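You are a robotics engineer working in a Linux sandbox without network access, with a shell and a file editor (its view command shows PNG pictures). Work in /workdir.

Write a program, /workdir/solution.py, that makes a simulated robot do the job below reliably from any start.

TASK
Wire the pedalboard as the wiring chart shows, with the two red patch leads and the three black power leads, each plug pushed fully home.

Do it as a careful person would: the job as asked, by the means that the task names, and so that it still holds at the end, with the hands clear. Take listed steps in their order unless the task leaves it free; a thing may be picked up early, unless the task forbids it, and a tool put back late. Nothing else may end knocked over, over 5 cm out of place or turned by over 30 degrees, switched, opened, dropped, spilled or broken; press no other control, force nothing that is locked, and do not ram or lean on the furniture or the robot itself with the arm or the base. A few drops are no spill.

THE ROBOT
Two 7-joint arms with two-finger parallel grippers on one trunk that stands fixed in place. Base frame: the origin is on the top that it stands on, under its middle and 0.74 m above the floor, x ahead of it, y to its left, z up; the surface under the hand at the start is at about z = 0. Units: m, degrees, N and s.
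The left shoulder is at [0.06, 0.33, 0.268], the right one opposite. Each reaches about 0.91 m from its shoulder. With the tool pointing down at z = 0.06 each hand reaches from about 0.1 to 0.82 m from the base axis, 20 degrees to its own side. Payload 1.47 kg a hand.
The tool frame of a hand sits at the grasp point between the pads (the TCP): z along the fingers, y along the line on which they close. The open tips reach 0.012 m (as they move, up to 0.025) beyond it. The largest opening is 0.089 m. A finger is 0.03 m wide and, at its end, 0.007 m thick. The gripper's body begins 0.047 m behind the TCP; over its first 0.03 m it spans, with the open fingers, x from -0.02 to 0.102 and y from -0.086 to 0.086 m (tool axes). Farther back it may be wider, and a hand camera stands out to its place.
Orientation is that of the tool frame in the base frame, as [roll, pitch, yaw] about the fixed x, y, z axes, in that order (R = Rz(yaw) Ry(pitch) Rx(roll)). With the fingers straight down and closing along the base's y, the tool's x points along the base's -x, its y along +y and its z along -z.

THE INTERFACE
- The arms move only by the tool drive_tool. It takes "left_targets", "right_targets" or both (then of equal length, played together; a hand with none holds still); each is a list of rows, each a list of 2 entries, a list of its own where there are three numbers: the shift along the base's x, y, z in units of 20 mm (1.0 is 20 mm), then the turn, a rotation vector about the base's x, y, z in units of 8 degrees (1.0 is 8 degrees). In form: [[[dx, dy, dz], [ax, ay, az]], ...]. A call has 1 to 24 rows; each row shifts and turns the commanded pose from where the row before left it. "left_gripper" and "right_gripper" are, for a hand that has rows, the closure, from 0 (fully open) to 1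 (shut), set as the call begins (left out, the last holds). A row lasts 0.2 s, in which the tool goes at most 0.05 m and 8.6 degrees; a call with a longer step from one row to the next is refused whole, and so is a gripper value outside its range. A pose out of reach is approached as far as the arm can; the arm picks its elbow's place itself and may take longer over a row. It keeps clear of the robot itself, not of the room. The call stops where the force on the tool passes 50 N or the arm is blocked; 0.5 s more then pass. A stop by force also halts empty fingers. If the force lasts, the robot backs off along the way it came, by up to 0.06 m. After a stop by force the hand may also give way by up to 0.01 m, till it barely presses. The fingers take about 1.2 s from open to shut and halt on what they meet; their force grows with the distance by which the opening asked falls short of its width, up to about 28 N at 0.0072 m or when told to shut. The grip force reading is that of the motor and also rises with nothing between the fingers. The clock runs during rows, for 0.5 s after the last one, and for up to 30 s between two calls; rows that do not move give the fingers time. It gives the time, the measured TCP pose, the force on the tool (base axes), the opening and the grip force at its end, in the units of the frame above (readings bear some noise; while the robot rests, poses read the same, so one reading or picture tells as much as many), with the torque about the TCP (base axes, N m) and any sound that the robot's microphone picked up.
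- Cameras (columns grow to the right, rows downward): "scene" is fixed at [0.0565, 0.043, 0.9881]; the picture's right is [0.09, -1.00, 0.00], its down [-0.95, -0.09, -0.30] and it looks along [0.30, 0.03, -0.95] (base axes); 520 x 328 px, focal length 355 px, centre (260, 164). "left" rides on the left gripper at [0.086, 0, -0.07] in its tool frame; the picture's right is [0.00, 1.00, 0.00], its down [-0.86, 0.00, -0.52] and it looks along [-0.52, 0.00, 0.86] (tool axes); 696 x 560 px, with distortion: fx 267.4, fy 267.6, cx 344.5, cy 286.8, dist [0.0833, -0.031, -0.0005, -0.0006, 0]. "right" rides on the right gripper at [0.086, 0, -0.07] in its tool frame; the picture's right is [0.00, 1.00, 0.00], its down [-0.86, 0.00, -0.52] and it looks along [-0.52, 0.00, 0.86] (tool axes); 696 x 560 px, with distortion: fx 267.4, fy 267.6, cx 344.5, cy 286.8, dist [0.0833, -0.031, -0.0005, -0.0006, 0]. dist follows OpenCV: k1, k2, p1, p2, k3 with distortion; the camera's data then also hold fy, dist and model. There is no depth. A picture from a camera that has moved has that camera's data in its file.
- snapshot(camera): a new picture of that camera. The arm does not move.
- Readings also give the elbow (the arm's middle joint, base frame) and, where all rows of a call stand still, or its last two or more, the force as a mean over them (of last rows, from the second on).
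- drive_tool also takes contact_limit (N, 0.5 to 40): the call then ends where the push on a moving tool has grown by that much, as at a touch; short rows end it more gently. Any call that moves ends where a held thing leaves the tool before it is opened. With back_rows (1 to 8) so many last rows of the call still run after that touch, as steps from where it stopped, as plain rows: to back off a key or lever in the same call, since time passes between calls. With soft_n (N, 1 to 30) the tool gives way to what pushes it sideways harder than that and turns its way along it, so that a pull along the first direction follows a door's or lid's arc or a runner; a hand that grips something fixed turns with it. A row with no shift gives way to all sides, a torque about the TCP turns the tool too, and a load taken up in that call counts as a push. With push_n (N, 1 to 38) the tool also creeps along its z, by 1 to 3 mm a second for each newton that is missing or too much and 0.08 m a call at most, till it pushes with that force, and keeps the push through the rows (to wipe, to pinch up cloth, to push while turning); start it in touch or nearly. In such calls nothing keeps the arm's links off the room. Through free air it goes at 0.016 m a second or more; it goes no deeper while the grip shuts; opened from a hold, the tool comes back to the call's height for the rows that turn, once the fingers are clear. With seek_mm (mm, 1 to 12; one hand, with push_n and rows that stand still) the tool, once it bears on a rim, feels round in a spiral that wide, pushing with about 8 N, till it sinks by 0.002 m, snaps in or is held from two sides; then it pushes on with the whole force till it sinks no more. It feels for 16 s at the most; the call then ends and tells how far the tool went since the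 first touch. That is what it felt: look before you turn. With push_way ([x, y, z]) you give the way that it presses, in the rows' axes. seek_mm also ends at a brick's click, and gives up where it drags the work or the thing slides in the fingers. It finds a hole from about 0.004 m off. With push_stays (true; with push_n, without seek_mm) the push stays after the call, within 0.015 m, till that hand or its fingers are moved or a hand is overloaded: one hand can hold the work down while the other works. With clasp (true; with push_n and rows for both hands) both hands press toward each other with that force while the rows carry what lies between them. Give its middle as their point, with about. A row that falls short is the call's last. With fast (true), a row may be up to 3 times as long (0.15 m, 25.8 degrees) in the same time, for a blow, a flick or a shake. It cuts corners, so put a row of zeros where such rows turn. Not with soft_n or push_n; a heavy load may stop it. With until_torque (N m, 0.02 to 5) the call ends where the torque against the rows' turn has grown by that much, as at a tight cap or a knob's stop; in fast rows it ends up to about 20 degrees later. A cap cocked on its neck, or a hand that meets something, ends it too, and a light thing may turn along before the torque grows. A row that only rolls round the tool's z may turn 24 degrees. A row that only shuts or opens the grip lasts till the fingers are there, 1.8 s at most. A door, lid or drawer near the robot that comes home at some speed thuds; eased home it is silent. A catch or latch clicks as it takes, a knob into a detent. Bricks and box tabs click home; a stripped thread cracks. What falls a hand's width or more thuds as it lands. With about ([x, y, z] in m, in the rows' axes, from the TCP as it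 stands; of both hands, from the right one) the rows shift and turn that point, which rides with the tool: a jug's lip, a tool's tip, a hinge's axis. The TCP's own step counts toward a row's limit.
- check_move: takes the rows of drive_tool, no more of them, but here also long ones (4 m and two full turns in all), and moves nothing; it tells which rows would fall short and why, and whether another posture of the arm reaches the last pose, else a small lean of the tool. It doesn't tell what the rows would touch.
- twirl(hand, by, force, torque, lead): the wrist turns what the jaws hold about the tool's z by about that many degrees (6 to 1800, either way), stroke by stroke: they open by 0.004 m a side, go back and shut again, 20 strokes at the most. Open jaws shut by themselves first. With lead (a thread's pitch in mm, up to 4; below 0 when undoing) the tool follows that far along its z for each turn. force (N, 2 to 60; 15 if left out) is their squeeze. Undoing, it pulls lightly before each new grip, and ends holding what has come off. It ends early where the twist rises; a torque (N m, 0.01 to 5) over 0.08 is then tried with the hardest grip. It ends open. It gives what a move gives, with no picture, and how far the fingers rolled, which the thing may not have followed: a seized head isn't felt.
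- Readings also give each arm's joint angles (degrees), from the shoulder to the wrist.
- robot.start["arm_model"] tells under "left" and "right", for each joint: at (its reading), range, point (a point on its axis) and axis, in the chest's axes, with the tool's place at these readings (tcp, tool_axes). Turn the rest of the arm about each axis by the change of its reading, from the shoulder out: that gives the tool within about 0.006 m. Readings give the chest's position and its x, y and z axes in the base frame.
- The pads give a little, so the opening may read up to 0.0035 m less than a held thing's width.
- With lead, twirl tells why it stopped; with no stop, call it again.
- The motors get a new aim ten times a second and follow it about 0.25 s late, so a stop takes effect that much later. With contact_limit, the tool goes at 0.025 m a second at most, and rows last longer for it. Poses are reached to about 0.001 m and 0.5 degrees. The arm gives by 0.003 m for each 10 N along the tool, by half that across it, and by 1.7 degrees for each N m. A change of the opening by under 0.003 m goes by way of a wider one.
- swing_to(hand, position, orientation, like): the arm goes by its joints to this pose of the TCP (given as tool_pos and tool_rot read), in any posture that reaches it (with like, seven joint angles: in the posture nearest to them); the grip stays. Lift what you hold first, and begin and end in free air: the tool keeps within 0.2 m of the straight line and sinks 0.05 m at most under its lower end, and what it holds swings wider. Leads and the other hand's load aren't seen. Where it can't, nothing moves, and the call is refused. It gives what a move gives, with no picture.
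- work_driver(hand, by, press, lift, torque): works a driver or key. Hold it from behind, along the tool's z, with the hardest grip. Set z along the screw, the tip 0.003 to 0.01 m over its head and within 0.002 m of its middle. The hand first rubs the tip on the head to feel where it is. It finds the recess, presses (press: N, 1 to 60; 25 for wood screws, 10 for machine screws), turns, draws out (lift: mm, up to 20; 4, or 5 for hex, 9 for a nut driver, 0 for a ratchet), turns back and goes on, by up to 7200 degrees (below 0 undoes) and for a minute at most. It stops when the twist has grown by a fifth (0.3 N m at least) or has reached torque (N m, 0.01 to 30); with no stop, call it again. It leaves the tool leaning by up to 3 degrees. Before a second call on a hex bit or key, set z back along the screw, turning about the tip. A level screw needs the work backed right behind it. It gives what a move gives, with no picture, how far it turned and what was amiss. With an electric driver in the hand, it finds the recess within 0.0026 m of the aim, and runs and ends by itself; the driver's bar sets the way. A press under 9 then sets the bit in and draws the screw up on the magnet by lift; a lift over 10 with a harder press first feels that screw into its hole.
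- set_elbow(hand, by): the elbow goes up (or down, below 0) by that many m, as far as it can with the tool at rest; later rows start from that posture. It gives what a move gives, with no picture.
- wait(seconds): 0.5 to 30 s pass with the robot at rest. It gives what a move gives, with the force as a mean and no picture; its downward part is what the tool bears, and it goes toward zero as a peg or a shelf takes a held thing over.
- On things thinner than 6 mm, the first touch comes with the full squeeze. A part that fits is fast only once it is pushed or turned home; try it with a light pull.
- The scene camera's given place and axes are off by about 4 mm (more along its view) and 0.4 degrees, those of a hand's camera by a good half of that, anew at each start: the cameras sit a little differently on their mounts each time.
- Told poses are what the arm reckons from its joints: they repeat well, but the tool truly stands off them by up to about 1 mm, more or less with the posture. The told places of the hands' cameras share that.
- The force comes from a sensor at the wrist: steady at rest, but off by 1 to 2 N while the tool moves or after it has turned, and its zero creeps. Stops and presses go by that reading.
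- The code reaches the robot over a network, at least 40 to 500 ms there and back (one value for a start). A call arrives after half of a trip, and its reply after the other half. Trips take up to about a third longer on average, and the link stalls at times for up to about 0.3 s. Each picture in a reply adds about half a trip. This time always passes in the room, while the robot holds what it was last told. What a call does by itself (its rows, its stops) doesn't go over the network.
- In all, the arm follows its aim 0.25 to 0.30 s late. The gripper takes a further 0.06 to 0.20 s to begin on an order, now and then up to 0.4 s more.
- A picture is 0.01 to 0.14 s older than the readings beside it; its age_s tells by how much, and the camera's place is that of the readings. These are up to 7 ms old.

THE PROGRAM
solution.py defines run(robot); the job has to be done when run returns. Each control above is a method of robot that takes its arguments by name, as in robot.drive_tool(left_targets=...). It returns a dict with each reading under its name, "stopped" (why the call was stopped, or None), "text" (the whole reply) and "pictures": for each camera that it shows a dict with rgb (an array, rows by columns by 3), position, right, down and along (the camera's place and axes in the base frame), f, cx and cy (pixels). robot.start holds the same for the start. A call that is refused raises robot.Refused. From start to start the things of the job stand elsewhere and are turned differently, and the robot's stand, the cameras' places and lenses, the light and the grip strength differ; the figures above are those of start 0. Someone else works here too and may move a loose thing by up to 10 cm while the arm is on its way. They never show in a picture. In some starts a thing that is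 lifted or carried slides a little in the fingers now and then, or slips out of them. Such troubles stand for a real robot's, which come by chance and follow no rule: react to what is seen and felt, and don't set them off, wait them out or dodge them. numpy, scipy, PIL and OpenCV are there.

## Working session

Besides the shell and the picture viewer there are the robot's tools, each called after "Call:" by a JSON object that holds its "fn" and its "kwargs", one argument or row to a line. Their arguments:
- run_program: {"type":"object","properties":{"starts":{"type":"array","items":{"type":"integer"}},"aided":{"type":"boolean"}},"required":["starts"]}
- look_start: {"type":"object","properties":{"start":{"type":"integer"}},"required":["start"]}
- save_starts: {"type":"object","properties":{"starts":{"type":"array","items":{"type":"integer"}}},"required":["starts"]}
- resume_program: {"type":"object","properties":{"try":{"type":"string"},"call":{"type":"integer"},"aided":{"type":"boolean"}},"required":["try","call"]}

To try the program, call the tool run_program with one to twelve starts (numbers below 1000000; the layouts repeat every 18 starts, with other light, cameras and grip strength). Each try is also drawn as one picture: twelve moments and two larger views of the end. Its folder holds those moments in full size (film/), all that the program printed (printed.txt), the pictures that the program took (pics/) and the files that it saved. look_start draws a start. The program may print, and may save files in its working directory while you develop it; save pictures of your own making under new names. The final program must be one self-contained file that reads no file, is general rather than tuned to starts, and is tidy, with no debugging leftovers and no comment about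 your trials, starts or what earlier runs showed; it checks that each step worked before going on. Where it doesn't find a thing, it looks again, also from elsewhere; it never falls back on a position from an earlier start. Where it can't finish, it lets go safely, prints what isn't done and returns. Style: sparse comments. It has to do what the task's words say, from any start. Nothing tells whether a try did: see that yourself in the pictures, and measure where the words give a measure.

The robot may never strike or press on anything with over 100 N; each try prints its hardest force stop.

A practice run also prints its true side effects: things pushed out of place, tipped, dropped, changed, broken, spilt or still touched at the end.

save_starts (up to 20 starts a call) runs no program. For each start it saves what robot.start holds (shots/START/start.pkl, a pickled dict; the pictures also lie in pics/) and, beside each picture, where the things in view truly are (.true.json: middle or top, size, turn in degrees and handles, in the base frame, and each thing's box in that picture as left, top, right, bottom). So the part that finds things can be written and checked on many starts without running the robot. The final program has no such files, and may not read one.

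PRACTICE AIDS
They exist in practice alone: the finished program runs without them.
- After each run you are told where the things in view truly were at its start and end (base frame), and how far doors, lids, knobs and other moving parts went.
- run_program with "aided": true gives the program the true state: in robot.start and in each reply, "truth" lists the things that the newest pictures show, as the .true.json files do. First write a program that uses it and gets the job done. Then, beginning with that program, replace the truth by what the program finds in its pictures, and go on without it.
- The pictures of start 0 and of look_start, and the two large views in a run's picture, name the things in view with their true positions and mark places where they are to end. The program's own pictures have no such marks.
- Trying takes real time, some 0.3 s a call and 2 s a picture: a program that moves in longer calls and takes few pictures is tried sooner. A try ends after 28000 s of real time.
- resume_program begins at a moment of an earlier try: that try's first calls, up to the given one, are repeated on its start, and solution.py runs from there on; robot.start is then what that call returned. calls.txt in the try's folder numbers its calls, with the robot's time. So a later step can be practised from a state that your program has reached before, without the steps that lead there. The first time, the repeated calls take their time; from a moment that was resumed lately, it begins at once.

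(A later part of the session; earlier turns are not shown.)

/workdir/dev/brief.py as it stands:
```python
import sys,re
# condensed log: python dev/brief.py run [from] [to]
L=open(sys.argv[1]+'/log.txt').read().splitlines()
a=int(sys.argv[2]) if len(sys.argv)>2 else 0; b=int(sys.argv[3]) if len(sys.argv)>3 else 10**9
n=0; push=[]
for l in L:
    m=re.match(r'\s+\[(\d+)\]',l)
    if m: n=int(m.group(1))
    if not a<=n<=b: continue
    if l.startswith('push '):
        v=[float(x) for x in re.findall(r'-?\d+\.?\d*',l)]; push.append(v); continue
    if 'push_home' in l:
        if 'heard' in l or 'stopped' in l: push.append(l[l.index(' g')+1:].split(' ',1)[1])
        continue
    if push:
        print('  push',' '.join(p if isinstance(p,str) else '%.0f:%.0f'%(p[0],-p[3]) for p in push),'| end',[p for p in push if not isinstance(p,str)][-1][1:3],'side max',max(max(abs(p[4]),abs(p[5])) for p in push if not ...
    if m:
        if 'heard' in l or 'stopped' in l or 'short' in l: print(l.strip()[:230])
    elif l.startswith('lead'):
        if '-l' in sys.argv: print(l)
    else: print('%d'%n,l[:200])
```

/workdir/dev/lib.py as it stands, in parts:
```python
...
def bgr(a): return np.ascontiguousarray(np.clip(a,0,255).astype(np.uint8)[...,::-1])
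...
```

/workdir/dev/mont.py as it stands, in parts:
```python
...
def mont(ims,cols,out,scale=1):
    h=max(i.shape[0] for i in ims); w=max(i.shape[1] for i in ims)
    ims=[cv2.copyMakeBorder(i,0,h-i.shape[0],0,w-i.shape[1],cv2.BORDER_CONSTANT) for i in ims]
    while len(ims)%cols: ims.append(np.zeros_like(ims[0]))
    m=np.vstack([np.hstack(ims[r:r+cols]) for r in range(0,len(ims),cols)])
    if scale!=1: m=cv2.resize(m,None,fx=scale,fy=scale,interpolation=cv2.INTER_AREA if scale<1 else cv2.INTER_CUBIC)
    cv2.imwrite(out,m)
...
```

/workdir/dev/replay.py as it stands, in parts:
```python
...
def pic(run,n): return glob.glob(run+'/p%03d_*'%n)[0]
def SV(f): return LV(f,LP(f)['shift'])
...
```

```bash
cd /workdir; python dev/sum.py runs/020_* | cut -c1-200
```

```text
== runs/020_start55
    17 camera right [-0.6 -0.8  4.4] [0, 1, 2, 3, 4, 5, 6, 7, 8, 9, 10, 11]
    28 camera left [-1.7  0.6 -1.4] [0, 1, 2, 3, 4, 5, 6, 7, 8, 9, 10, 11]
30 bNone [[-54.0, 74.0], [22.0, -288.0]]
    30 lay out [  22. -288.] to [-100.  220.] 16
 s0.55 b19 e0 r0 k0.0
57 b4 [-104 224] s0.88 b19 e0 r0 k0.0 J9[0.8, 0.1] ok@4:15 [-0.7, -1.0]
87 b8 [-121 34] s0.75 b19 e50 r0 k0.41 J6*[-0.2, 1.5] PUSH -16:-0 -13:-0 -10:-0 -8:0 -7:0 -5:2 -3:6 -2:8 -1:8 heard: snap 2:6 2:11 2:17 [-0.8, -0.0] side5.6
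117 b6 [-117 -241] s1.0 b19 e5 r0 k0.14 J10*[0.3, -0.5] PUSH -16:-0 -11:0 -10:0 -8:0 -7:2 -5:3 -4:5 -3:7 -2:8 heard: snap 1:6 2:10 2:16 [-0.0, -0.8] side6.0
147 b1 [-120 130] s1.0 b19 e-20 r0 k0.36 J5*[1.2, 1.0] PUSH -17:-0 -13:0 -11:0 -9:0 -7:0 -5:1 -2:5 -1:6 -0:8 heard: snap 3:6 4:11 5:18 [-0.2, -1.0] side7.6
178 r2 [-122 301] s0.99 b19 e0 r0 k0.0 J4*[0.5, 0.3] ok@4:16 [0.2, -0.1]
213 r9 [-187 -203] s0.99 b19 e0 r0 k0.0 J4*[-0.4, 2.9] ok@6:17 [-1.0, -0.1]
250 b7 [-235 257]
250 b10 [-240 -114] s1.0 b19 e0 r0 k0.0 J3*[-0.2, 1.5] PUSH -16:-0 -12:0 -10:0 -8:0 -7:1 -5:4 -3:5 -3:6 -1:6 heard: snap 2:6 2:10 2:18 [-0.6, -1.1] side6.7
279 b7 [-203 107] s1.0 b19 e0 r0 k0.0 J3*[0.1, 0.5] ok@4:17 [0.9, -1.0]
310 r3 [-78 90] s0.83 b29 e0 r0 k3.18
    [316] 578.4s come_down l [353.4, 97.2, 37.7] [-179.8, 0.0, -57.1] F[0.6, 0.1, 1.8] g19.2 stopped in row 4 (left hand): the force on the tool changed by as much as was ask
    316 SETBACK a finger came down on something
321 r3 [-59 96] s1.0 b19 e0 r-6 k4.9
    328 SETBACK a finger came down on something
333 r3 [-63 100] s0.99 b19 e5 r0 k5.03
    [339] 614.9s come_down l [359.7, 122.4, 32.0] [-179.9, 0.1, -89.5] F[0.1, 0.5, 2.2] g19.2 stopped in row 4 (left hand): the force on the tool changed by as much as was as
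    340 SETBACK a finger came down on something
345 r3 [-58 98] s0.98 b29 e-100 r-6 k1.6
    [351] 633.8s come_down l [362.1, 5.6, 33.9] [-173.9, 0.1, -90.0] F[-0.3, 0.8, 3.3] g19.2 stopped in row 4 (left hand): the force on the tool changed by as much as was ask
    352 SETBACK a finger came down on something
357 rNone [[-171.0, -348.0], [-60.0, 98.0]]
    357 lay out [-171. -348.] to [-120. -280.] 0
 s0.99 b19 e0 r0 k0.0
375 r3 [-110 47] s0.94 b19 e45 r0 k0.78
    384 SETBACK the plug isn't held
389 r3 [-141 44] s0.91 b19 e15 r0 k0.96
    [399] 751.7s carry l [277.9, 55.7, 59.7] [-179.7, 0.1, -157.3] F[4.3, -0.6, -1.2] g13.6 stopped in row 3 (left hand): the force on the tool changed by as much as was aske
    399 SETBACK the lead caught or slipped: stopped in row 3 (left hand): the force on the tool changed by as much as was asked; the commanded pose now lies on the row's line
    [400] 753.5s recover l [279.8, 55.7, 76.5] [-179.3, 0.2, -157.5] F[5.3, 0.2, -2.0] g13.6 stopped in row 3 (left hand): the force on the tool changed by as much as was ask
    [401] 755.2s recover l [276.7, 60.3, 80.7] [-179.3, 0.3, -157.4] F[0.4, 0.1, -0.7] g13.6 heard: pop | stopped in row 2 (left hand): the force on the tool changed by as mu
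    412 stands {4: None, 6: 0.006, 1: 0.009, 2: 0.007, 7: 0.005}
    414 stands {4: None, 8: 0.006, 6: 0.005, 9: 0.0, 10: 0.001, 7: 0.003}
 J1[-1.2, 3.5] J1[-5.3, -1.1]
    420 SETBACK the jack ECHO DC wasn't seen
424 r3 [-119 62] s0.92 b24 e-70 r0 k1.07
    [430] 790.3s come_down l [223.0, 31.0, 32.8] [-180.0, 0.1, -143.9] F[0.2, 0.5, 1.9] g18.9 stopped in row 4 (left hand): the force on the tool changed by as much as was as
    430 SETBACK a finger came down on something
435 r3 [-118 61] s0.86 b24 e-80 r0 k1.03
    [441] 806.3s come_down l [215.3, 23.4, 32.2] [-179.9, 0.0, -143.6] F[-0.2, 0.6, 3.0] g18.4 stopped in row 4 (left hand): the force on the tool changed by as much as was a
    442 SETBACK a finger came down on something
447 rNone [[-118.0, 60.0], [-89.0, -282.0]]
    447 lay out [ -89. -282.] to [-100. -220.] 0
 s0.98 b19 e0 r0 k0.0
465 r3 [-162 103] s0.96 b19 e0 r0 k0.1 J3*[0.7, 1.3] ok@4:17 [-0.6, -0.8]
502 r11 [ -98 -235] s0.99 b19 e0 r0 k0.0 J2*[-0.8, 1.0] ok@13:13 [-0.9, -1.8]
    545 stands {4: None, 6: 0.0, 1: 0.0, 2: -0.002, 7: 0.0, 3: -0.002}
    547 stands {4: None, 8: 0.004, 6: 0.001, 9: -0.001, 10: 0.001, 7: 0.0, 11: -0.001}
 J2[0.7, 0.9]
559 b4 [-70 69] s1.0 b19 e-80 r0 k1.4
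    566 SETBACK a finger came down on something
571 b4 [-71 68] s1.0 b19 e-90 r0 k1.45
    578 SETBACK a finger came down on something
583 b4 [-71 68] s1.0 b19 e-100 r0 k1.5
    [589] 1077.8s come_down r [256.5, 19.9, 29.7] [-179.6, -0.1, -139.1] F[-0.3, -0.1, 1.4] g21.9 stopped in row 4 (right hand): the force on the tool changed by as much as w
    590 SETBACK a finger came down on something
595 bNone [[-14.0, -90.0], [-71.0, 69.0]]
    599 draw out [-187.    5.   26.] 131 centred 2 back 0.148 risk 1.04 to [-80. -11.  26.] 131
615 bNone [[-14.0, -90.0], None]
    619 draw out [-159. -135.   26.] -66 centred 1 back 0.128 risk 0.9 to [-138.   14.   26.] -66
    [624] 1147.8s draw_out r [280.1, -85.3, 81.7] [179.8, 0.3, 121.2] F[4.2, -1.4, -1.0] g2.7 stopped in row 23 (right hand): the force on the tool changed by as much as was 
633 bNone [[-14.0, -90.0], None]
    637 draw out [-160. -120.   26.] -76 centred 1 back 0.136 risk 0.95 to [-144.  -11.   26.] -76
    [642] 1178.3s draw_out r [276.5, -75.3, 83.7] [179.6, 0.1, 111.6] F[3.9, -1.9, -1.1] g2.7 stopped in row 22 (right hand): the force on the tool changed by as much as was 
651 bNone [[-14.0, -91.0], None]
    655 draw out [-163. -103.   26.] -86 centred 1 back 0.152 risk 1.06 to [-106.   -8.   26.] -86
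    [661] 1213.4s draw_out r [309.5, -7.0, 86.0] [-179.9, 0.5, 102.2] F[2.8, -3.3, -1.1] g2.7 stopped in row 11 (right hand): the force on the tool changed by as much as was 
666 bNone [[-73.0, 75.0], [-14.0, -90.0]]
    670 draw out [-64. -75.  26.] 138 centred 7 back 0.2 risk 1.41 to [-53. -68.  26.] 138
    [675] 1240.6s draw_out r [362.2, -57.0, 42.2] [-179.9, 0.0, -34.0] F[2.5, 0.1, -2.0] g1.5 stopped in row 6 (right hand): the force on the tool changed by as much as was a
681 bNone [[-14.0, -91.0], [-74.0, 76.0]]
    685 draw out [-80.  58.  26.] 62 centred 1 back 0.044 risk 1.97 to [-224.   19.   26.] 96
701 b4 [-216 42] s0.99 b19 e0 r0 k0.0 J3*[0.1, -0.9] PUSH -16:-0 -12:0 -10:0 -8:0 -6:0 -4:6 -4:8 -4:12 -3:14 -1:16 -1:17 -1:20 [0.3, 2.2] side6.2 ok@2:15 [0.2, 4.6]
    744 stands {6: 0.001, 1: 0.0, 2: -0.002, 7: 0.001, 3: -0.002, 4: 0.001}
    746 stands {8: 0.006, 6: 0.001, 9: -0.001, 10: 0.004, 7: 0.001, 11: 0.0, 4: 0.005}
 J1[-0.3, -0.1] J1[0.1, 0.3]
    752 SETBACK the jack SUPPLY 18 V wasn't seen
    758 stands {6: None, 1: -0.001, 2: -0.002, 7: 0.0, 3: -0.003, 4: 0.0}
    760 stands {8: 0.005, 6: 0.0, 9: -0.002, 10: 0.002, 7: 0.0, 11: -0.002, 4: 0.004}
 J1[0.6, 0.3] J1[0.6, 0.2]
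    766 SETBACK the jack SUPPLY 18 V wasn't seen
    772 stands {6: 0.001, 1: -0.001, 2: -0.003, 7: -0.002, 3: -0.003, 4: 0.0}
    774 stands {8: 0.004, 6: 0.001, 9: -0.001, 10: 0.003, 7: 0.0, 11: -0.001, 4: 0.004}
    775 real 2620 cpu 105
== runs/020_start60
    17 camera right [ 0.9 -0.4  3.1] [0, 1, 2, 3, 4, 5, 6, 7, 8, 9, 10, 11]
    28 camera left [-0.3 -0.8  1.5] [0, 1, 2, 3, 4, 5, 6, 7, 8, 9, 10, 11]
30 bNone [[-103.0, 295.0], [-20.0, -70.0]]
    30 lay out [-103.  295.] to [-120.  220.] 0
 s1.0 b19 e0 r0 k0.0
47 r11 [ -16 -325] s0.98 b19 e0 r0 k0.0 J6*[-0.5, 0.6] PUSH -33:-0 -30:-0 -28:0 -26:0 -24:1 -24:4 -20:2 -16:2 -12:3 -10:3 -8:4 -7:6 -7:8 -6:11 -3:9 -1:9 1:9 2:9 heard: snap 4:9 5:14 5:20 [0.8, -1.3] s
86 r3 [-115 136] s0.99 b19 e0 r0 k0.0 J9*[-0.3, 0.4] ok@4:20 [0.5, -0.7]
123 b6 [ -98 -136] s0.93 b19 e30 r0 k0.51 J10*[-0.3, -0.4] PUSH -16:-0 -13:0 -10:0 -8:0 -6:0 -5:0 -1:0 2:0 4:0 5:0 6:4 6:6 6:11 6:15 6:18 6:22 [-0.0, -1.3] side4.7
    157 SETBACK the plug isn't held
162 b6 [-24 -29] s0.88 b19 e0 r0 k0.0 J10*[-0.5, 0.6] PUSH -16:-0 -12:-0 -10:-0 -8:-0 -8:5 -8:6 -8:10 -8:14 [0.7, -1.4] side2.6 PUSH -8:8 -8:12 -8:16 [-2.3, 3.5] side3.0
    189 SETBACK the plug didn't go into SUPPLY 9 V
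196 b6 [-89 -64] s1.0 b19 e0 r0 k0.0 J10*[-0.2, 0.8] ok@3:18 [1.5, -1.6]
225 b1 [-57 235] s1.0 b19 e0 r-6 k0.13 J6*[0.2, -0.3] ok@-0:15 [1.0, -1.2]
255 b8 [-145 -81] s0.89 b19 e50 r0 k0.74
    [265] 426.6s carry l [288.4, -92.3, 59.8] [-179.9, 0.0, 157.2] F[1.0, -1.2, -0.4] g10.8 stopped in row 3 (left hand): the force on the tool changed by as much as was aske
    265 SETBACK the lead caught or slipped: stopped in row 3 (left hand): the force on the tool changed by as much as was asked; the commanded pose now lies on the row's line
272 b8 [-104 -59] s1.0 b19 e0 r0 k0.0 J5*[-4.8, 1.7] ok@1:18 [1.2, -0.7]
302 b4 [-128 193] s1.0 b19 e0 r0 k0.0 J6*[-0.7, 0.4] ok@2:16 [0.5, -0.8]
    341 SETBACK the pedalboard isn't where it was
347 r2 [-147 307] s0.99 b19 e0 r0 k0.0 J4*[0.3, -0.6] ok@3:16 [1.2, -0.2]
384 r9 [-170 -180] s1.0 b19 e0 r0 k0.0 J4*[0.1, 0.7] ok@6:15 [1.3, -0.8]
423 b7 [-235 162] s1.0 b19 e0 r0 k0.0 J3*[-0.2, 0.8] ok@1:15 [1.2, -0.7]
452 b10 [-206 -249] s1.0 b19 e0 r0 k0.0 J1*[0.2, 0.7] ok@12:12 [-0.0, -1.8]
    487 stands {3: -0.002, 6: 0.0, 1: 0.0, 4: 0.0, 2: -0.002, 7: 0.004}
    489 stands {11: -0.002, 6: 0.0, 8: 0.0, 4: 0.004, 9: -0.003, 7: 0.0, 10: -0.001}
    490 real 1487 cpu 66
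== runs/020_start65
    17 camera right [-1.1  3.2 -3.3] [0, 1, 2, 3, 4, 5, 6, 7, 8, 9, 10, 11]
    28 camera left [-0.5 -0.1  3.1] [0, 1, 2, 3, 4, 5, 6, 7, 9, 10, 11]
34 b8 [ -35 -322] s1.0 b19 e0 r0 k0.0 J10*[-0.3, 0.1] ok@1:15 [-0.4, -0.4]
63 b4 [-65 61] s1.0 b19 e5 r0 k0.04 J8*[-1.2, 1.0] ok@2:15 [-1.2, -0.6]
93 r3 [-99 170] s0.96 b19 e0 r0 k0.0 J8*[-0.6, 0.5] ok@3:17 [-1.6, -0.8]
134 r11 [-145 -292] s0.98 b19 e0 r0 k0.0 J4*[-0.1, 0.0] ok@2:19 [-0.7, -0.8]
171 b1 [-30 224]
171 b6 [ -60 -149] s1.0 b19 e0 r6 k0.13 J8*[-1.7, 0.4] ok@0:15 [0.2, -0.9]
200 b1 [-30 232]
    204 draw out [-62. 136.  26.] 69 centred 1 back 0.08 risk 0.56 to [-167.   99.   26.] 69
216 b1 [-99 174] s1.0 b19 e5 r0 k0.03 J4*[-0.5, -0.2] ok@2:15 [-0.1, -0.6]
246 b10 [-180 -273] s1.0 b19 e0 r0 k0.0 J2*[-1.7, 1.5] ok@-0:19 [-0.5, -0.4]
274 b7 [-230 96] s1.0 b19 e15 r0 k0.26 J3*[-1.2, 1.4] PUSH -16:-0 -12:0 -10:0 -9:1 -6:2 -5:3 -4:4 -3:6 -2:8 0:6 heard: snap 2:8 2:13 2:18 [-0.7, -0.7] side5.8
306 r9 [-183 -186] s0.99 b19 e0 r0 k0.0 J2*[-0.1, 0.1] ok@2:15 [-0.5, -0.8]
342 r2 [-224 231]
342 r2 [-224 231]
    346 draw out [-215.  184.   26.] 100 centred 1 back 0.024 risk 0.17 to [-226.  -16.   26.] 100
359 r2 [-223 29] s0.97 b19 e0 r0 k0.0 J3*[-1.2, 0.4] ok@3:20 [-1.0, -0.1]
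    400 stands {4: 0.0, 3: -0.002, 6: 0.0, 1: 0.0, 7: 0.002, 2: -0.002}
    402 stands {8: 0.0, 4: 0.003, 11: -0.002, 6: 0.001, 10: 0.001, 7: 0.0, 9: -0.002}
    403 real 1192 cpu 55
== runs/020_start69
    17 camera right [-0.9  0.  -1.6] [0, 1, 2, 3, 4, 5, 6, 7, 8, 9, 10, 11]
    28 camera left [ 1.6  1.1 -1.4] [0, 1, 2, 3, 4, 5, 6, 7, 8, 9, 10, 11]
34 bNone [[-43.0, -190.0], None]
    34 lay out [ -43. -190.] to [-100. -280.] 0
 s1.0 b19 e0 r11 k0.23
52 b8 [ -97 -288] s1.0 b19 e0 r0 k0.0 J8*[-2.1, -1.2] ok@2:17 [2.0, -0.1]
82 b4 [-149 83] s1.0 b24 e0 r0 k0.23 J9*[1.5, 0.3] ok@2:17 [0.5, -1.2]
112 r2 [-44 271] s0.99 b19 e0 r0 k0.0 J7*[-0.4, -0.3] ok@2:19 [0.6, -1.2]
149 r9 [-103 -220] s0.97 b19 e0 r0 k0.0 J6*[-1.6, -0.8] ok@4:19 [2.1, -0.9]
187 b6 [-140 -135] s1.0 b19 e0 r0 k0.0 J6*[0.7, -0.4] ok@2:15 [1.8, -0.6]
216 b1 [-122 239] s1.0 b19 e0 r0 k0.0 J5*[1.5, -0.1] ok@5:16 [1.1, -2.1]
246 r3 [-163 188] s0.99 b19 e0 r0 k0.0 J4*[-0.6, -1.0] ok@2:18 [0.6, -1.0]
281 r11 [-220 -275]
281 r11 [-220 -275]
    285 draw out [-215. -229.   26.] -99 centred 0 back 0.024 risk 0.17 to [-113. -188.   26.] -99
297 r11 [-106 -242] s0.98 b19 e0 r0 k0.0 J2*[-1.1, -0.1] ok@12:14 [0.3, -1.2]
337 b7 [-224 199]
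337 b10 [-233 -175] s1.0 b19 e0 r0 k0.0 J3*[0.4, 0.2] ok@3:16 [1.1, -1.2]
366 b7 [-203 106] s1.0 b19 e0 r0 k0.0 J2*[2.0, 0.3] ok@1:15 [1.0, -0.8]
    398 stands {4: 0.0, 2: -0.002, 6: 0.002, 1: 0.0, 3: -0.002, 7: 0.005}
    400 stands {8: 0.0, 4: 0.004, 9: -0.002, 6: 0.0, 11: -0.002, 10: -0.001, 7: 0.0}
    401 real 1309 cpu 56
```

```bash
cd /workdir && cat dev/depth.py; python dev/depth.py runs/020_start55 runs/020_start60 runs/020_start65 runs/020_start69; grep -m5 '^lead' runs/020_start55/log.txt;  cat > /tmp/a.py <<'E'
exec(open('/workdir/dev/replay.py').read())
r='runs/020_start55'
ims=[]
for n in (30,57,250,310,375,424):
    v=SV(pic(r,n)); im=bgr(v.rgb)[40:400,40:660].copy(); cv2.putText(im,str(n),(5,20),0,0.6,(0,255,0),2); ims.append(im)
mont(ims,2,'v/a.png')
E
python /tmp/a.py
```

```text
exec(open('/workdir/dev/lib.py').read())
for r in sys.argv[1:]:
    fs=sorted(glob.glob(r+'/p*overview*'),key=lambda f:int(f.split('/p')[-1].split('_')[0])); p=LP(fs[-1]); T=p['truth']
    t=[t for t in T if t['name']=='pedalboard'][0]; yaw=np.radians(t['yaw']+90)
    BT=Board((np.array(t['centre'])-0.057*heading(yaw))*[1,1,0],yaw)
    out=[]
    for k in KINDS:
        for c in true_plugs(T,k):
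            l=BT.local(c); j=int(np.argmin(abs(JACK_ALONG-l[1]))); out.append((j,k.name[0],round((l[0]-(k.pin-k.body-k.relief)/2)*1000,1),round((l[1]-JACK_ALONG[j])*1000,1),round(l[2]*1000,1)))
    print(r,sorted(out))
print(t,[t for t in T if 'plug' in t['name']][:2])
runs/020_start55 [(1, 'b', np.float64(-0.8), np.float64(-0.8), np.float64(34.0)), (2, 'r', np.float64(1.7), np.float64(-0.6), np.float64(34.0)), (3, 'r', np.float64(1.0), np.float64(0.0), np.float64(34.0)), (4, 'b', np.float64(-1.7), np.float64(0.2), np.float64(35.0)), (6, 'b', np.float64(-2.1), np.float64(0.4), np.float64(34.0)), (7, 'b', np.float64(-2.6), np.float64(1.2), np.float64(33.0)), (8, 'b', np.float64(-8.0), np.float64(2.6), np.float64(33.0)), (9, 'r', np.float64(-0.9), np.float64(1.0), np.float64(34.0)), (10, 'b', np.float64(-5.5), np.float64(1.5), np.float64(34.0)), (11, 'r', np.float64(-1.2), np.float64(0.4), np.float64(34.0))]
runs/020_start60 [(1, 'b', np.float64(-2.1), np.float64(-0.8), np.float64(34.0)), (2, 'r', np.float64(0.8), np.float64(-0.2), np.float64(34.0)), (3, 'r', np.float64(1.1), np.float64(-0.3), np.float64(34.0)), (4, 'b', np.float64(-1.0), np.float64(0.0), np.float64(34.0)), (6, 'b', np.float64(-0.9), np.float64(-0.0), np.float64(34.0)), (7, 'b', np.float64(-1.0), np.float64(1.0), np.float64(34.0)), (8, 'b', np.float64(-1.2), np.float64(-0.0), np.float64(34.0)), (9, 'r', np.float64(1.1), np.float64(0.6), np.float64(34.0)), (10, 'b', np.float64(-1.0), np.float64(0.9), np.float64(34.0)), (11, 'r', np.float64(1.8), np.float64(0.5), np.float64(34.0))]
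runs/020_start65 [(1, 'b', np.float64(-3.1), np.float64(-0.8), np.float64(34.0)), (2, 'r', np.float64(-0.2), np.float64(-1.2), np.float64(34.0)), (3, 'r', np.float64(0.1), np.float64(-1.2), np.float64(34.0)), (4, 'b', np.float64(-2.1), np.float64(-0.9), np.float64(34.0)), (6, 'b', np.float64(-0.9), np.float64(-0.0), np.float64(34.0)), (7, 'b', np.float64(-1.1), np.float64(-0.0), np.float64(34.0)), (8, 'b', np.float64(-0.2), np.float64(-0.1), np.float64(34.0)), (9, 'r', np.float64(2.1), np.float64(-0.5), np.float64(34.0)), (10, 'b', np.float64(-0.1), np.float64(-0.1), np.float64(34.0)), (11, 'r', np.float64(2.8), np.float64(-0.5), np.float64(34.0))]
runs/020_start69 [(1, 'b', np.float64(-3.0), np.float64(-1.5), np.float64(34.0)), (2, 'r', np.float64(-0.0), np.float64(-1.5), np.float64(34.0)), (3, 'r', np.float64(-0.0), np.float64(-1.5), np.float64(34.0)), (4, 'b', np.float64(-2.0), np.float64(-1.5), np.float64(34.0)), (6, 'b', np.float64(-1.0), np.float64(-0.5), np.float64(34.0)), (7, 'b', np.float64(-1.0), np.float64(-0.5), np.float64(34.0)), (8, 'b', np.float64(-1.0), np.float64(-0.5), np.float64(34.0)), (9, 'r', np.float64(2.0), np.float64(-0.5), np.float64(34.0)), (10, 'b', np.float64(-0.0), np.float64(-0.5), np.float64(34.0)), (11, 'r', np.float64(2.0), np.float64(0.5), np.float64(34.0))]
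{'name': 'pedalboard', 'centre': [0.49, 0.013, 0.039], 'size': [0.48, 0.128, 0.078], 'yaw': -90.0, 'tilt': 0, 'foot_top_z': [0.0, 0.078]} [{'name': 'patch plug', 'centre': [0.427, 0.151, 0.034], 'size': [0.014, 0.014, 0.068], 'yaw': -58.0, 'tilt': 90, 'foot_top_z': [0.027, 0.041]}, {'name': 'patch plug', 'centre': [0.429, -0.127, 0.034], 'size': [0.014, 0.014, 0.068], 'yaw': -91.0, 'tilt': 90, 'foot_top_z': [0.026, 0.042]}]
lead red 3.0 (None, [-121.0, 296.0], 82, 0.87) (None, [-179.0, -166.0], -97, 0.93)
lead red 2.4 (None, [-130.0, -256.0], -100, 0.91) (None, [-68.0, 202.0], 95, 0.91)
lead black 1.2 (None, [-237.0, -121.0], -90, 0.99) (None, [-234.0, 250.0], 91, 0.99)
lead black 5.4 (None, [-112.0, 122.0], 70, 0.99) (None, [-80.0, -239.0], -90, 0.96)
lead black 37.1 (None, [-54.0, 74.0], 104, 0.98) (None, [22.0, -288.0], 104, 0.73)
```

View /workdir/v/a.png

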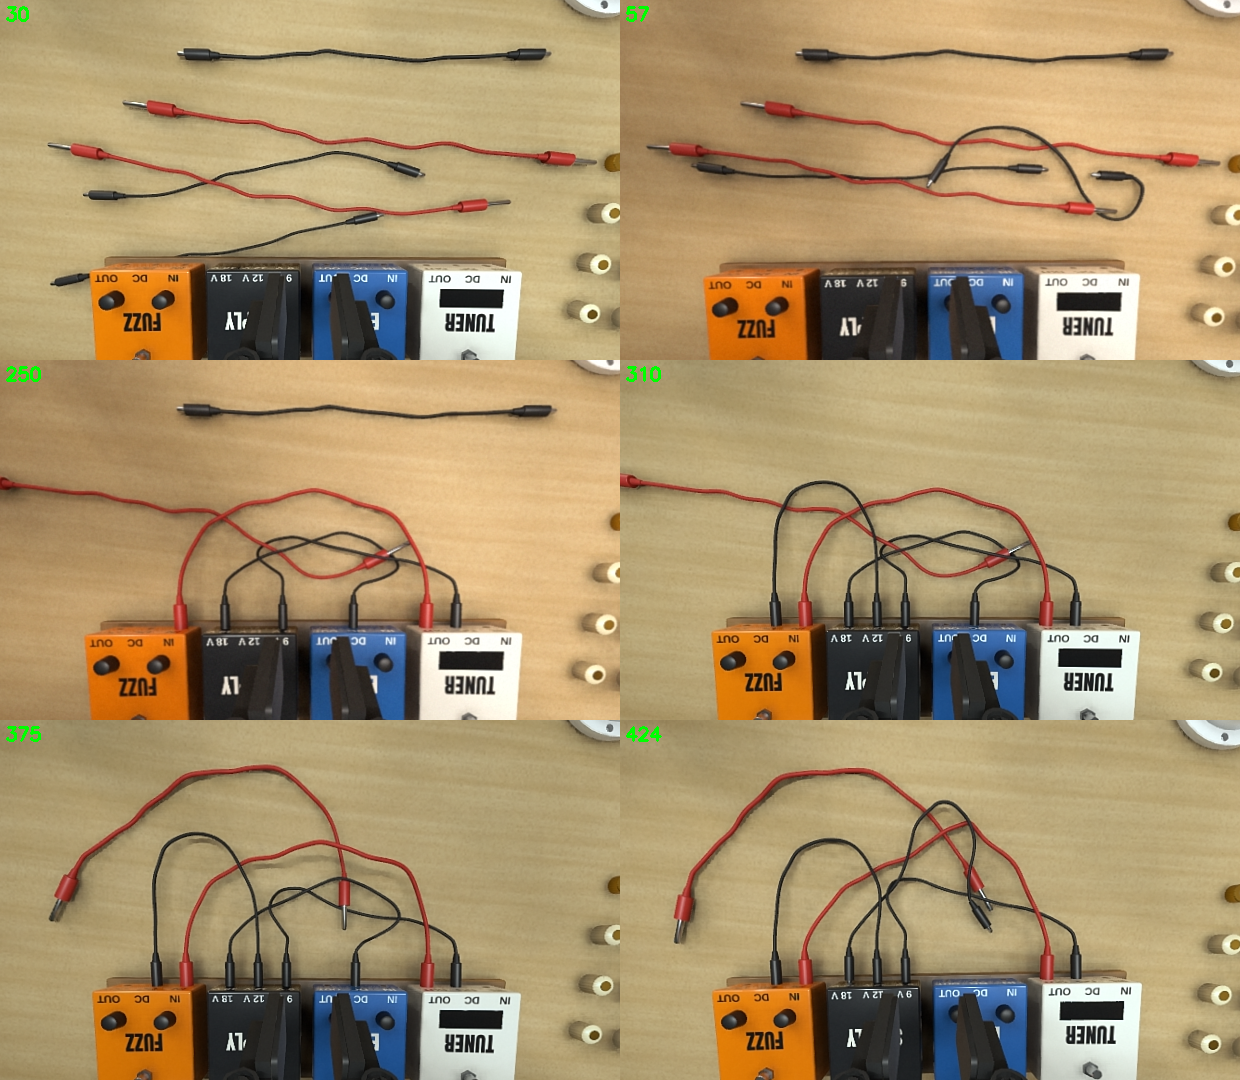

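```bash
cd /workdir && ls && wc -l src/*.py dev/*.py && cat src/00_head.py src/10_view.py src/20_board.py
```

```text
dev
pics
runs
shots
solution.py
src
src_v1
src_v2
src_v3
start0
v
    76 src/00_head.py
   105 src/10_view.py
   148 src/20_board.py
    65 src/30_chart.py
   140 src/40_leads.py
   138 src/45_trace.py
   108 src/48_chain.py
    80 src/50_arms.py
   161 src/55_grasp.py
    64 src/57_plan.py
   557 src/60_job.py
    37 dev/base.py
    21 dev/brief.py
    11 dev/depth.py
     8 dev/edit.py
    14 dev/exp.py
    27 dev/exp_pin.py
    28 dev/geo.py
    21 dev/kin.py
    26 dev/lib.py
    13 dev/mont.py
    24 dev/replay.py
    21 dev/sum.py
    44 dev/wrap.py
  1937 total
"""Wires the pedalboard as its chart shows: reads the chart, traces the leads, plugs them in."""
import itertools
from dataclasses import dataclass, replace
from functools import cached_property

import cv2
import numpy as np
from scipy import ndimage
from scipy.optimize import least_squares, minimize
from scipy.spatial.transform import Rotation

UP = np.array([0.0, 0.0, 1.0])
SIDES = {"left": 1, "right": -1}
HANDS = tuple(SIDES)

BOXES = ("TUNER", "ECHO", "SUPPLY", "FUZZ")
BOX_PITCH, BOX_WIDTH, BOX_DEPTH = 0.115, 0.099, 0.110
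BOX_FOOT, BOX_TOP, KNOB_TOP = 0.020, 0.064, 0.078
JACK_PITCH, JACK_Z = 0.033, 0.035
JACK_ALONG = np.array([(1.5 - b) * BOX_PITCH + (1 - j) * JACK_PITCH for b in range(4) for j in range(3)])
JACK_NAMES = [f"{box} {port}" for box in BOXES
              for port in (("9 V", "12 V", "18 V") if box == "SUPPLY" else ("IN", "DC", "OUT"))]
PLATE_FRONT, PLATE_BACK, PLATE_HALF = -0.007, 0.121, 0.240

TRUNK_FOOT = 0.055
GRIP_Z, TRAVEL_Z, SWING_Z = 0.0262, 0.11, 0.16
CAMERA_AT = np.array([0.086, 0.0, -0.07])
CAMERA_AXES = np.array([[0.0, 1.0, 0.0], [-0.856, 0.0, -0.517], [-0.517, 0.0, 0.856]])
TIP_SEEN, JACK_SEEN = -0.001, 0.0026
SHIFTS = np.array([(x, y, 0) for x in np.linspace(-0.005, 0.005, 51) for y in np.linspace(-0.005, 0.005, 51)])
# Takes a colour, relative to the table's, apart into wood, red and grey.
UNMIX = np.linalg.inv([[1, 1, 1], [1, 0.3, 0.33], [1, 1.17, 1.54]]).astype(np.float32)


@dataclass(frozen=True)
class Kind:
    name: str
    layer: int
    radius: float
    body: float
    pin: float
    cable: float
    cable_radius: float
    relief: float = 0.010


PATCH = Kind("red", 0, 0.007, 0.030, 0.028, 0.428, 0.0023)
POWER = Kind("black", 1, 0.0055, 0.028, 0.010, 0.331, 0.0018)
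KINDS = (PATCH, POWER)


def heading(yaw):
    return np.array([np.cos(yaw), np.sin(yaw), 0.0])


def beside(yaw):
    return np.array([-np.sin(yaw), np.cos(yaw), 0.0])


def wrap(angle):
    return (angle + np.pi) % (2 * np.pi) - np.pi


def ramp(x, zero, one):
    return np.clip((x - zero) / (one - zero), 0, 1).astype(np.float32)


def sample(image, uv, outside=0.0):
    """Bilinear lookup at pixel places of any shape (..., 2)."""
    flat = np.asarray(uv, np.float32).reshape(-1, 2)
    padded = np.zeros((-(-len(flat) // 1024) * 1024, 2), np.float32)
    padded[:len(flat)] = flat
    values = cv2.remap(image, padded.reshape(-1, 1024, 2), None, cv2.INTER_LINEAR, borderValue=(outside,) * 4)
    return values.reshape(len(padded), -1)[:len(flat)].reshape(np.shape(uv)[:-1] + image.shape[2:])


class View:
    """A hand camera's picture, its colours taken relative to the table's."""

    def __init__(self, picture, gap, shift=np.zeros(3)):
        self.rgb = np.asarray(picture["rgb"], np.float32)
        self.axes = np.array([picture["right"], picture["down"], picture["along"]], float)
        self.place = np.array(picture["position"], float) + shift @ self.axes
        self.focal = np.array([picture["f"], picture.get("fy", picture["f"])], float)
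        self.centre = np.array([picture["cx"], picture["cy"]], float)
        self.dist = np.array(picture.get("dist", np.zeros(5)), float)
        self.free = self._clear_of_hand(gap)
        red, green, blue = np.moveaxis(self.rgb + 1, -1, 0)
        wood = (self.free > 0) & (red > 45) & (abs(green / red - 0.78) < 0.13) & (abs(blue / red - 0.54) < 0.14)
        self.wood = np.median(self.rgb[wood], axis=0) if wood.sum() > 500 else np.array([165.0, 128.0, 87.0])
        self.tone = ((self.rgb + 1) / self.wood).astype(np.float32)

    def _clear_of_hand(self, gap):
        free = np.ones(self.rgb.shape[:2], np.float32)
        free[482:] = 0
        half = gap / 2
        tip = finger_reach(gap)
        for side in (-1, 1):
            outline = [(x, side * (half + y), z) for x in (-0.019, 0.019)
                       for y, z in ((-0.003, tip + 0.003), (0.011, tip + 0.003), (-0.003, tip - 0.04), (0.02, tip - 0.035))]
            link = [(x, side * (half + y), tip + z) for x in (-0.021, 0.021)
                    for y, z in ((0.0, -0.03), (0.018, -0.028), (0.04, -0.06), (0.0, -0.06), (0.045, -0.075))]
            for part in (outline, link):
                uv = self.pixels((np.array(part) - CAMERA_AT) @ CAMERA_AXES.T)
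                cv2.fillConvexPoly(free, cv2.convexHull(np.clip(uv, -2000, 2000).astype(np.int32)), 0)
        return free

    def pixels(self, local):
        depth = np.maximum(local[..., 2], 1e-4)
        x, y = local[..., 0] / depth, local[..., 1] / depth
        r2 = np.minimum(x * x + y * y, 3.2)
        k1, k2, p1, p2, k3 = self.dist
        gain = 1 + r2 * (k1 + r2 * (k2 + r2 * k3))
        return np.stack([x * gain + 2 * p1 * x * y + p2 * (r2 + 2 * x * x),
                         y * gain + p1 * (r2 + 2 * y * y) + 2 * p2 * x * y], -1) * self.focal + self.centre

    def project(self, points):
        return np.clip(self.pixels((np.asarray(points) - self.place) @ self.axes.T), -1e4, 1e4).astype(np.float32)

    def at(self, image, points, outside=0.0):
        return sample(image, self.project(points), outside)

    def on_plane(self, points, height):
        """Where the lines of sight through these points meet a level plane."""
        rays = np.asarray(points) - self.place
        return self.place + rays * ((height - self.place[2]) / rays[..., 2:])

    def sees(self, points):
        return self.at(self.free, points) > 0.99

    @cached_property
    def shade(self):
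        return np.log(self.rgb.max(axis=-1) + 12)

    def paints(self):
        """How much each pixel looks like each box's paint."""
        red, green, blue = np.moveaxis(self.tone, -1, 0)
        white = ramp(blue / red, 1.15, 1.4) * ramp(blue / red, 2.6, 2.0) * ramp(green, 0.7, 1.0)
        blues = ramp(blue / red, 2.3, 4.0) * ramp(blue, 0.4, 0.7)
        black = ramp(green, 0.6, 0.35) * ramp(blue / red, 0.9, 1.25) * ramp(blue / red, 3.2, 2.2)
        orange = ramp(blue / red, 0.7, 0.25) * ramp(green / red, 0.40, 0.50) * ramp(green / red, 0.88, 0.76)
        return [paint * self.free for paint in (white, blues, black, orange)]

    @cached_property
    def layers(self):
        """Per pixel: how red, how black, and how unlike the bare table it is."""
        wood, red, _ = np.moveaxis(self.tone @ UNMIX, -1, 0)
        bright = np.maximum(self.tone[..., 1], 0.05)
        bare = ((abs(wood / bright - 1) < 0.4) & (abs(red / bright) < 0.12) & (bright > 0.35)) * self.free
        small = cv2.resize(np.dstack([bright * bare, bare]).astype(np.float32), None, fx=0.25, fy=0.25, interpolation=cv2.INTER_AREA)
        spread = sum(cv2.GaussianBlur(small, (0, 0), sigma) * weight for sigma, weight in ((4, 1), (14, 0.05)))
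        light = cv2.resize((spread[..., 0] + 1e-5) / (spread[..., 1] + 1e-5), bright.shape[::-1])
        redness = ramp(red / light, 0.10, 0.55) * ramp(red / np.maximum(self.tone[..., 0], 0.1), 0.15, 0.5)
        foreign = ramp(cv2.GaussianBlur(wood, (0, 0), 0.7) / light, 0.62, 0.2)
        dark = ramp(self.tone[..., 0] / light, 0.72, 0.36)
        sheen = ramp(foreign, 0.6, 1.0) * ramp(self.tone[..., 0] / light, 1.0, 0.7)
        black = np.maximum(dark, sheen) * (1 - ramp(redness, 0.15, 0.6))
        return np.dstack([redness, black, np.maximum(np.maximum(redness, black), foreign)])

    def finger_fit(self, gap):
        """How well each finger's outline fits the picture, for each shift of the camera in SHIFTS."""
        tip, half = finger_reach(gap) + TIP_SEEN, gap / 2
        probes = []
        for side in (-1, 1):
            edges = [((0.015, side * (half + y), tip), (0, -1)) for y in np.linspace(0.003, 0.006, 8)]
            edges += [((0.015, side * (half + 0.007), tip - z), (side, 0)) for z in np.linspace(0.002, 0.016, 6)]
            edges += [((x, side * half, tip), (-side, 0)) for x in np.linspace(-0.012, 0.01, 6)]
            for point, out in edges:
                local = (np.array(point) - CAMERA_AT) @ CAMERA_AXES.T
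                uv = self.pixels(local - SHIFTS)
                probes.append([uv + np.multiply(out, 1.2), uv - np.multiply(out, 1.2)])
        shade = cv2.GaussianBlur(self.tone[..., 0], (0, 0), 0.6)
        outer, inner = np.moveaxis(sample(shade, np.array(probes)), 1, 0)
        return np.clip(outer - inner, -0.2, 0.8).reshape(2, -1, len(SHIFTS)).mean(axis=1)


def finger_reach(gap):
    """How far the fingertips stand beyond the TCP at this opening."""
    return np.interp(gap, [0.0, 0.015, 0.027, 0.036, 0.045, 0.062, 0.089], [0.0246, 0.0255, 0.0254, 0.0247, 0.024, 0.021, 0.0128])


@dataclass
class Board:
    """origin lies under the middle of the row of jacks; yaw is the way in which plugs go in."""
    origin: np.ndarray
    yaw: float

    def world(self, local):
        return self.origin + np.asarray(local, float) @ self.axes()

    def local(self, points):
        return (np.asarray(points) - self.origin) @ self.axes().T

    def axes(self):
        return np.array([heading(self.yaw), beside(self.yaw), UP])

    def jack(self, number):
        return self.world([0, JACK_ALONG[number], JACK_Z])

    def moved(self, ahead, along, turn):
        return Board(self.world([ahead, along, 0]), self.yaw + turn)

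    def apart(self, other):
        return max(np.linalg.norm(self.jack(j) - other.jack(j)) for j in (0, 11))


def box_middle(box):
    return (1.5 - box) * BOX_PITCH


def rough_board(views):
    """The best place for the four painted tops, over the whole table."""
    step = 0.004
    axis = np.arange(-0.5, 0.5, step)
    plane = np.stack([*np.meshgrid(axis + 0.45, axis, indexing="ij"), np.full((len(axis),) * 2, BOX_TOP)], -1)
    paints = [view.paints() for view in views]
    seen = sum(view.sees(plane).astype(np.float32) for view in views)
    maps = [sum(view.at(paint[box], plane) for view, paint in zip(views, paints)) / np.maximum(seen, 1) for box in range(4)]
    middle = (len(axis) - 1) / 2
    best = (-np.inf, None)
    for yaw in np.radians(np.arange(-80, 81, 2.5)):
        turn = cv2.getRotationMatrix2D((middle, middle), -np.degrees(yaw), 1)
        score = 0
        for box, weight in enumerate((0.7, 1.2, 0.7, 1.2)):
            turned = cv2.warpAffine(maps[box].astype(np.float32), turn, (len(axis),) * 2)
            inside = cv2.blur(turned, (25, 27))
            around = cv2.blur(turned, (35, 27)) * 35 / 10 - inside * 25 / 10
            around += np.roll(cv2.blur(turned, (25, 7)), -17, axis=0)
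            score = score + weight * np.roll(inside - 0.4 * around, -round(box_middle(box) / step), axis=1)
        row, column = np.unravel_index(np.argmax(score), score.shape)
        if score[row, column] > best[0]:
            centre = np.array([0.45 - step / 2, -step / 2, 0])
            centre = centre + ((row - middle) * heading(yaw) + (column - middle) * beside(yaw)) * step
            best = (score[row, column], Board(centre - heading(yaw) * BOX_DEPTH / 2, yaw))
    return best[1]


def box_edges(box):
    """Points on a box's edges and the ways out of it there, in the board's axes."""
    spread = np.linspace(0.08, 0.92, 14)[:, None]
    left, right = box_middle(box) + BOX_WIDTH / 2, box_middle(box) - BOX_WIDTH / 2
    edges = [((BOX_DEPTH, left, BOX_TOP), (BOX_DEPTH, right, BOX_TOP), (1, 0, 0)),
             ((0, left, BOX_TOP), (0, right, BOX_TOP), (-1, 0, 0)),
             ((0, left, BOX_FOOT), (0, right, BOX_FOOT), (-0.7, 0, -0.7))]
    for side, way in ((left, 1), (right, -1)):
        edges.append(((0, side, BOX_TOP), (BOX_DEPTH, side, BOX_TOP), (0, way, 0)))
    points = np.concatenate([np.array(a) * (1 - spread) + np.array(b) * spread for a, b, _ in edges])
    return points, np.repeat([way for _, _, way in edges], len(spread), axis=0)


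def fit_board(views, board):
    """Fits the boxes' outlines. Returns the board and how well its paint matches, from 0 to 1."""
    paints = [view.paints() for view in views]
    edges = [box_edges(box) for box in range(4)]

    def misfit(change, start, reach):
        trial = start.moved(change[0], change[1], change[2] / 0.2)
        total = 0.0
        for box, (points, out) in enumerate(edges):
            offsets = np.array([0.3, 0.65, 1.0])[:, None, None] * reach * out
            probes = trial.world(np.stack([points - offsets, points + offsets]))
            for view, paint in zip(views, paints):
                uv = view.project(probes)
                inner, outer = sample(paint[box], uv)
                total += ((inner - outer) * (sample(view.free, uv).min(axis=(0, 1)) > 0.99)).sum()
        return -total

    for reach in (0.012, 0.004):
        simplex = np.vstack([np.zeros(3), np.eye(3) * reach * 0.7])
        found = minimize(misfit, np.zeros(3), args=(board, reach), method="Nelder-Mead",
                         options=dict(initial_simplex=simplex, xatol=2e-4, fatol=1.0, maxfev=120)).x
        board = board.moved(found[0], found[1], found[2] / 0.2)
    spots = np.array([(x, y, BOX_TOP) for x in np.linspace(0.01, 0.1, 8) for y in np.linspace(-0.04, 0.04, 8)])
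    matches = []
    for box in range(4):
        points = board.world(spots + [0, box_middle(box), 0])
        seen = sum(view.sees(points).sum() for view in views)
        if seen > 15:
            matches.append(sum(view.at(paint[box], points).sum() for view, paint in zip(views, paints)) / seen)
    return board, float(np.mean(matches)) if len(matches) > 1 else 0.0


def spot_jack(view, board, jack, reach):
    """The pixel near its expected place that looks most like this empty jack, and how much it does."""
    angles = np.linspace(0, 2 * np.pi, 12, endpoint=False)
    circle = np.stack([0 * angles, np.cos(angles), np.sin(angles)], -1)
    centre = np.array([0, JACK_ALONG[jack], JACK_Z])
    rim = 0.0034 if jack % 3 == 1 and jack // 3 != 2 else 0.0039
    for step, half in ((0.0006, (reach, 0.7 * reach)), (0.0001, (0.0012, 0.0012))):
        along, up = np.meshgrid(*(np.arange(-h, h + step / 2, step) for h in half), indexing="ij")
        centres = centre + np.stack([0 * up, along, up], -1)
        hole, ring, face = (view.at(view.shade, board.world(centres[..., None, :] + circle * r)) for r in (0.0016, rim, rim + 0.0022))
        if jack // 3 == 2:
            rise = 2.5 * (ring - np.maximum(hole, face - 0.1))
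        else:
            rise = (ring + face) / 2 - hole - 0.5 * np.ptp(hole, axis=-1, keepdims=True)
        marks = ndimage.gaussian_filter(np.sort(rise, axis=-1)[..., :8].mean(axis=-1), 0.0004 / step, mode="nearest")
        centre = centres[np.unravel_index(np.argmax(marks), marks.shape)]
    clear = view.sees(board.world(centre + circle * 0.006)).all()
    return view.project(board.world(centre)), float(marks.max()) * clear


def fit_jacks(view, board, empty, reach=0.008, depth_error=1e-5):
    """Fits the board to its empty jacks. Returns it, the jacks that agree, and the camera's shift along its view."""
    spots = {jack: spot_jack(view, board, jack, reach) for jack in empty if view.sees(board.jack(jack))}
    jacks = np.array([jack for jack, (_, mark) in spots.items() if mark > 0.1], int)
    if not len(jacks):
        return board, [], 0.0
    pixels = np.array([spots[jack][0] for jack in jacks])
    places = np.array([(0, JACK_ALONG[jack], JACK_Z) for jack in jacks])

    def misses(change):
        points = board.moved(*change[:3]).world(places) + (JACK_SEEN - change[3]) * view.axes[2]
        return view.pixels((points - view.place) @ view.axes.T) - pixels

    def solve(chosen):
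        def residuals(change):
            return np.r_[misses(change)[chosen].ravel() / 0.4, change / [reach, reach, 0.015, depth_error]]
        return least_squares(residuals, np.zeros(4), loss="soft_l1", x_scale=0.001).x

    indices = range(len(jacks))
    trials = [solve([a, b]) for a in indices for b in indices if b - a in (0, 4)]
    change = min(trials, key=lambda c: np.minimum(np.linalg.norm(misses(c), axis=1), 2.5).sum() + np.linalg.norm(c[:2]) / reach)
    for limit in (3.0, 1.8):
        agree = np.linalg.norm(misses(change), axis=1) < limit
        change = solve(agree)
    return board.moved(*change[:3]), jacks[agree].tolist(), change[3]
```

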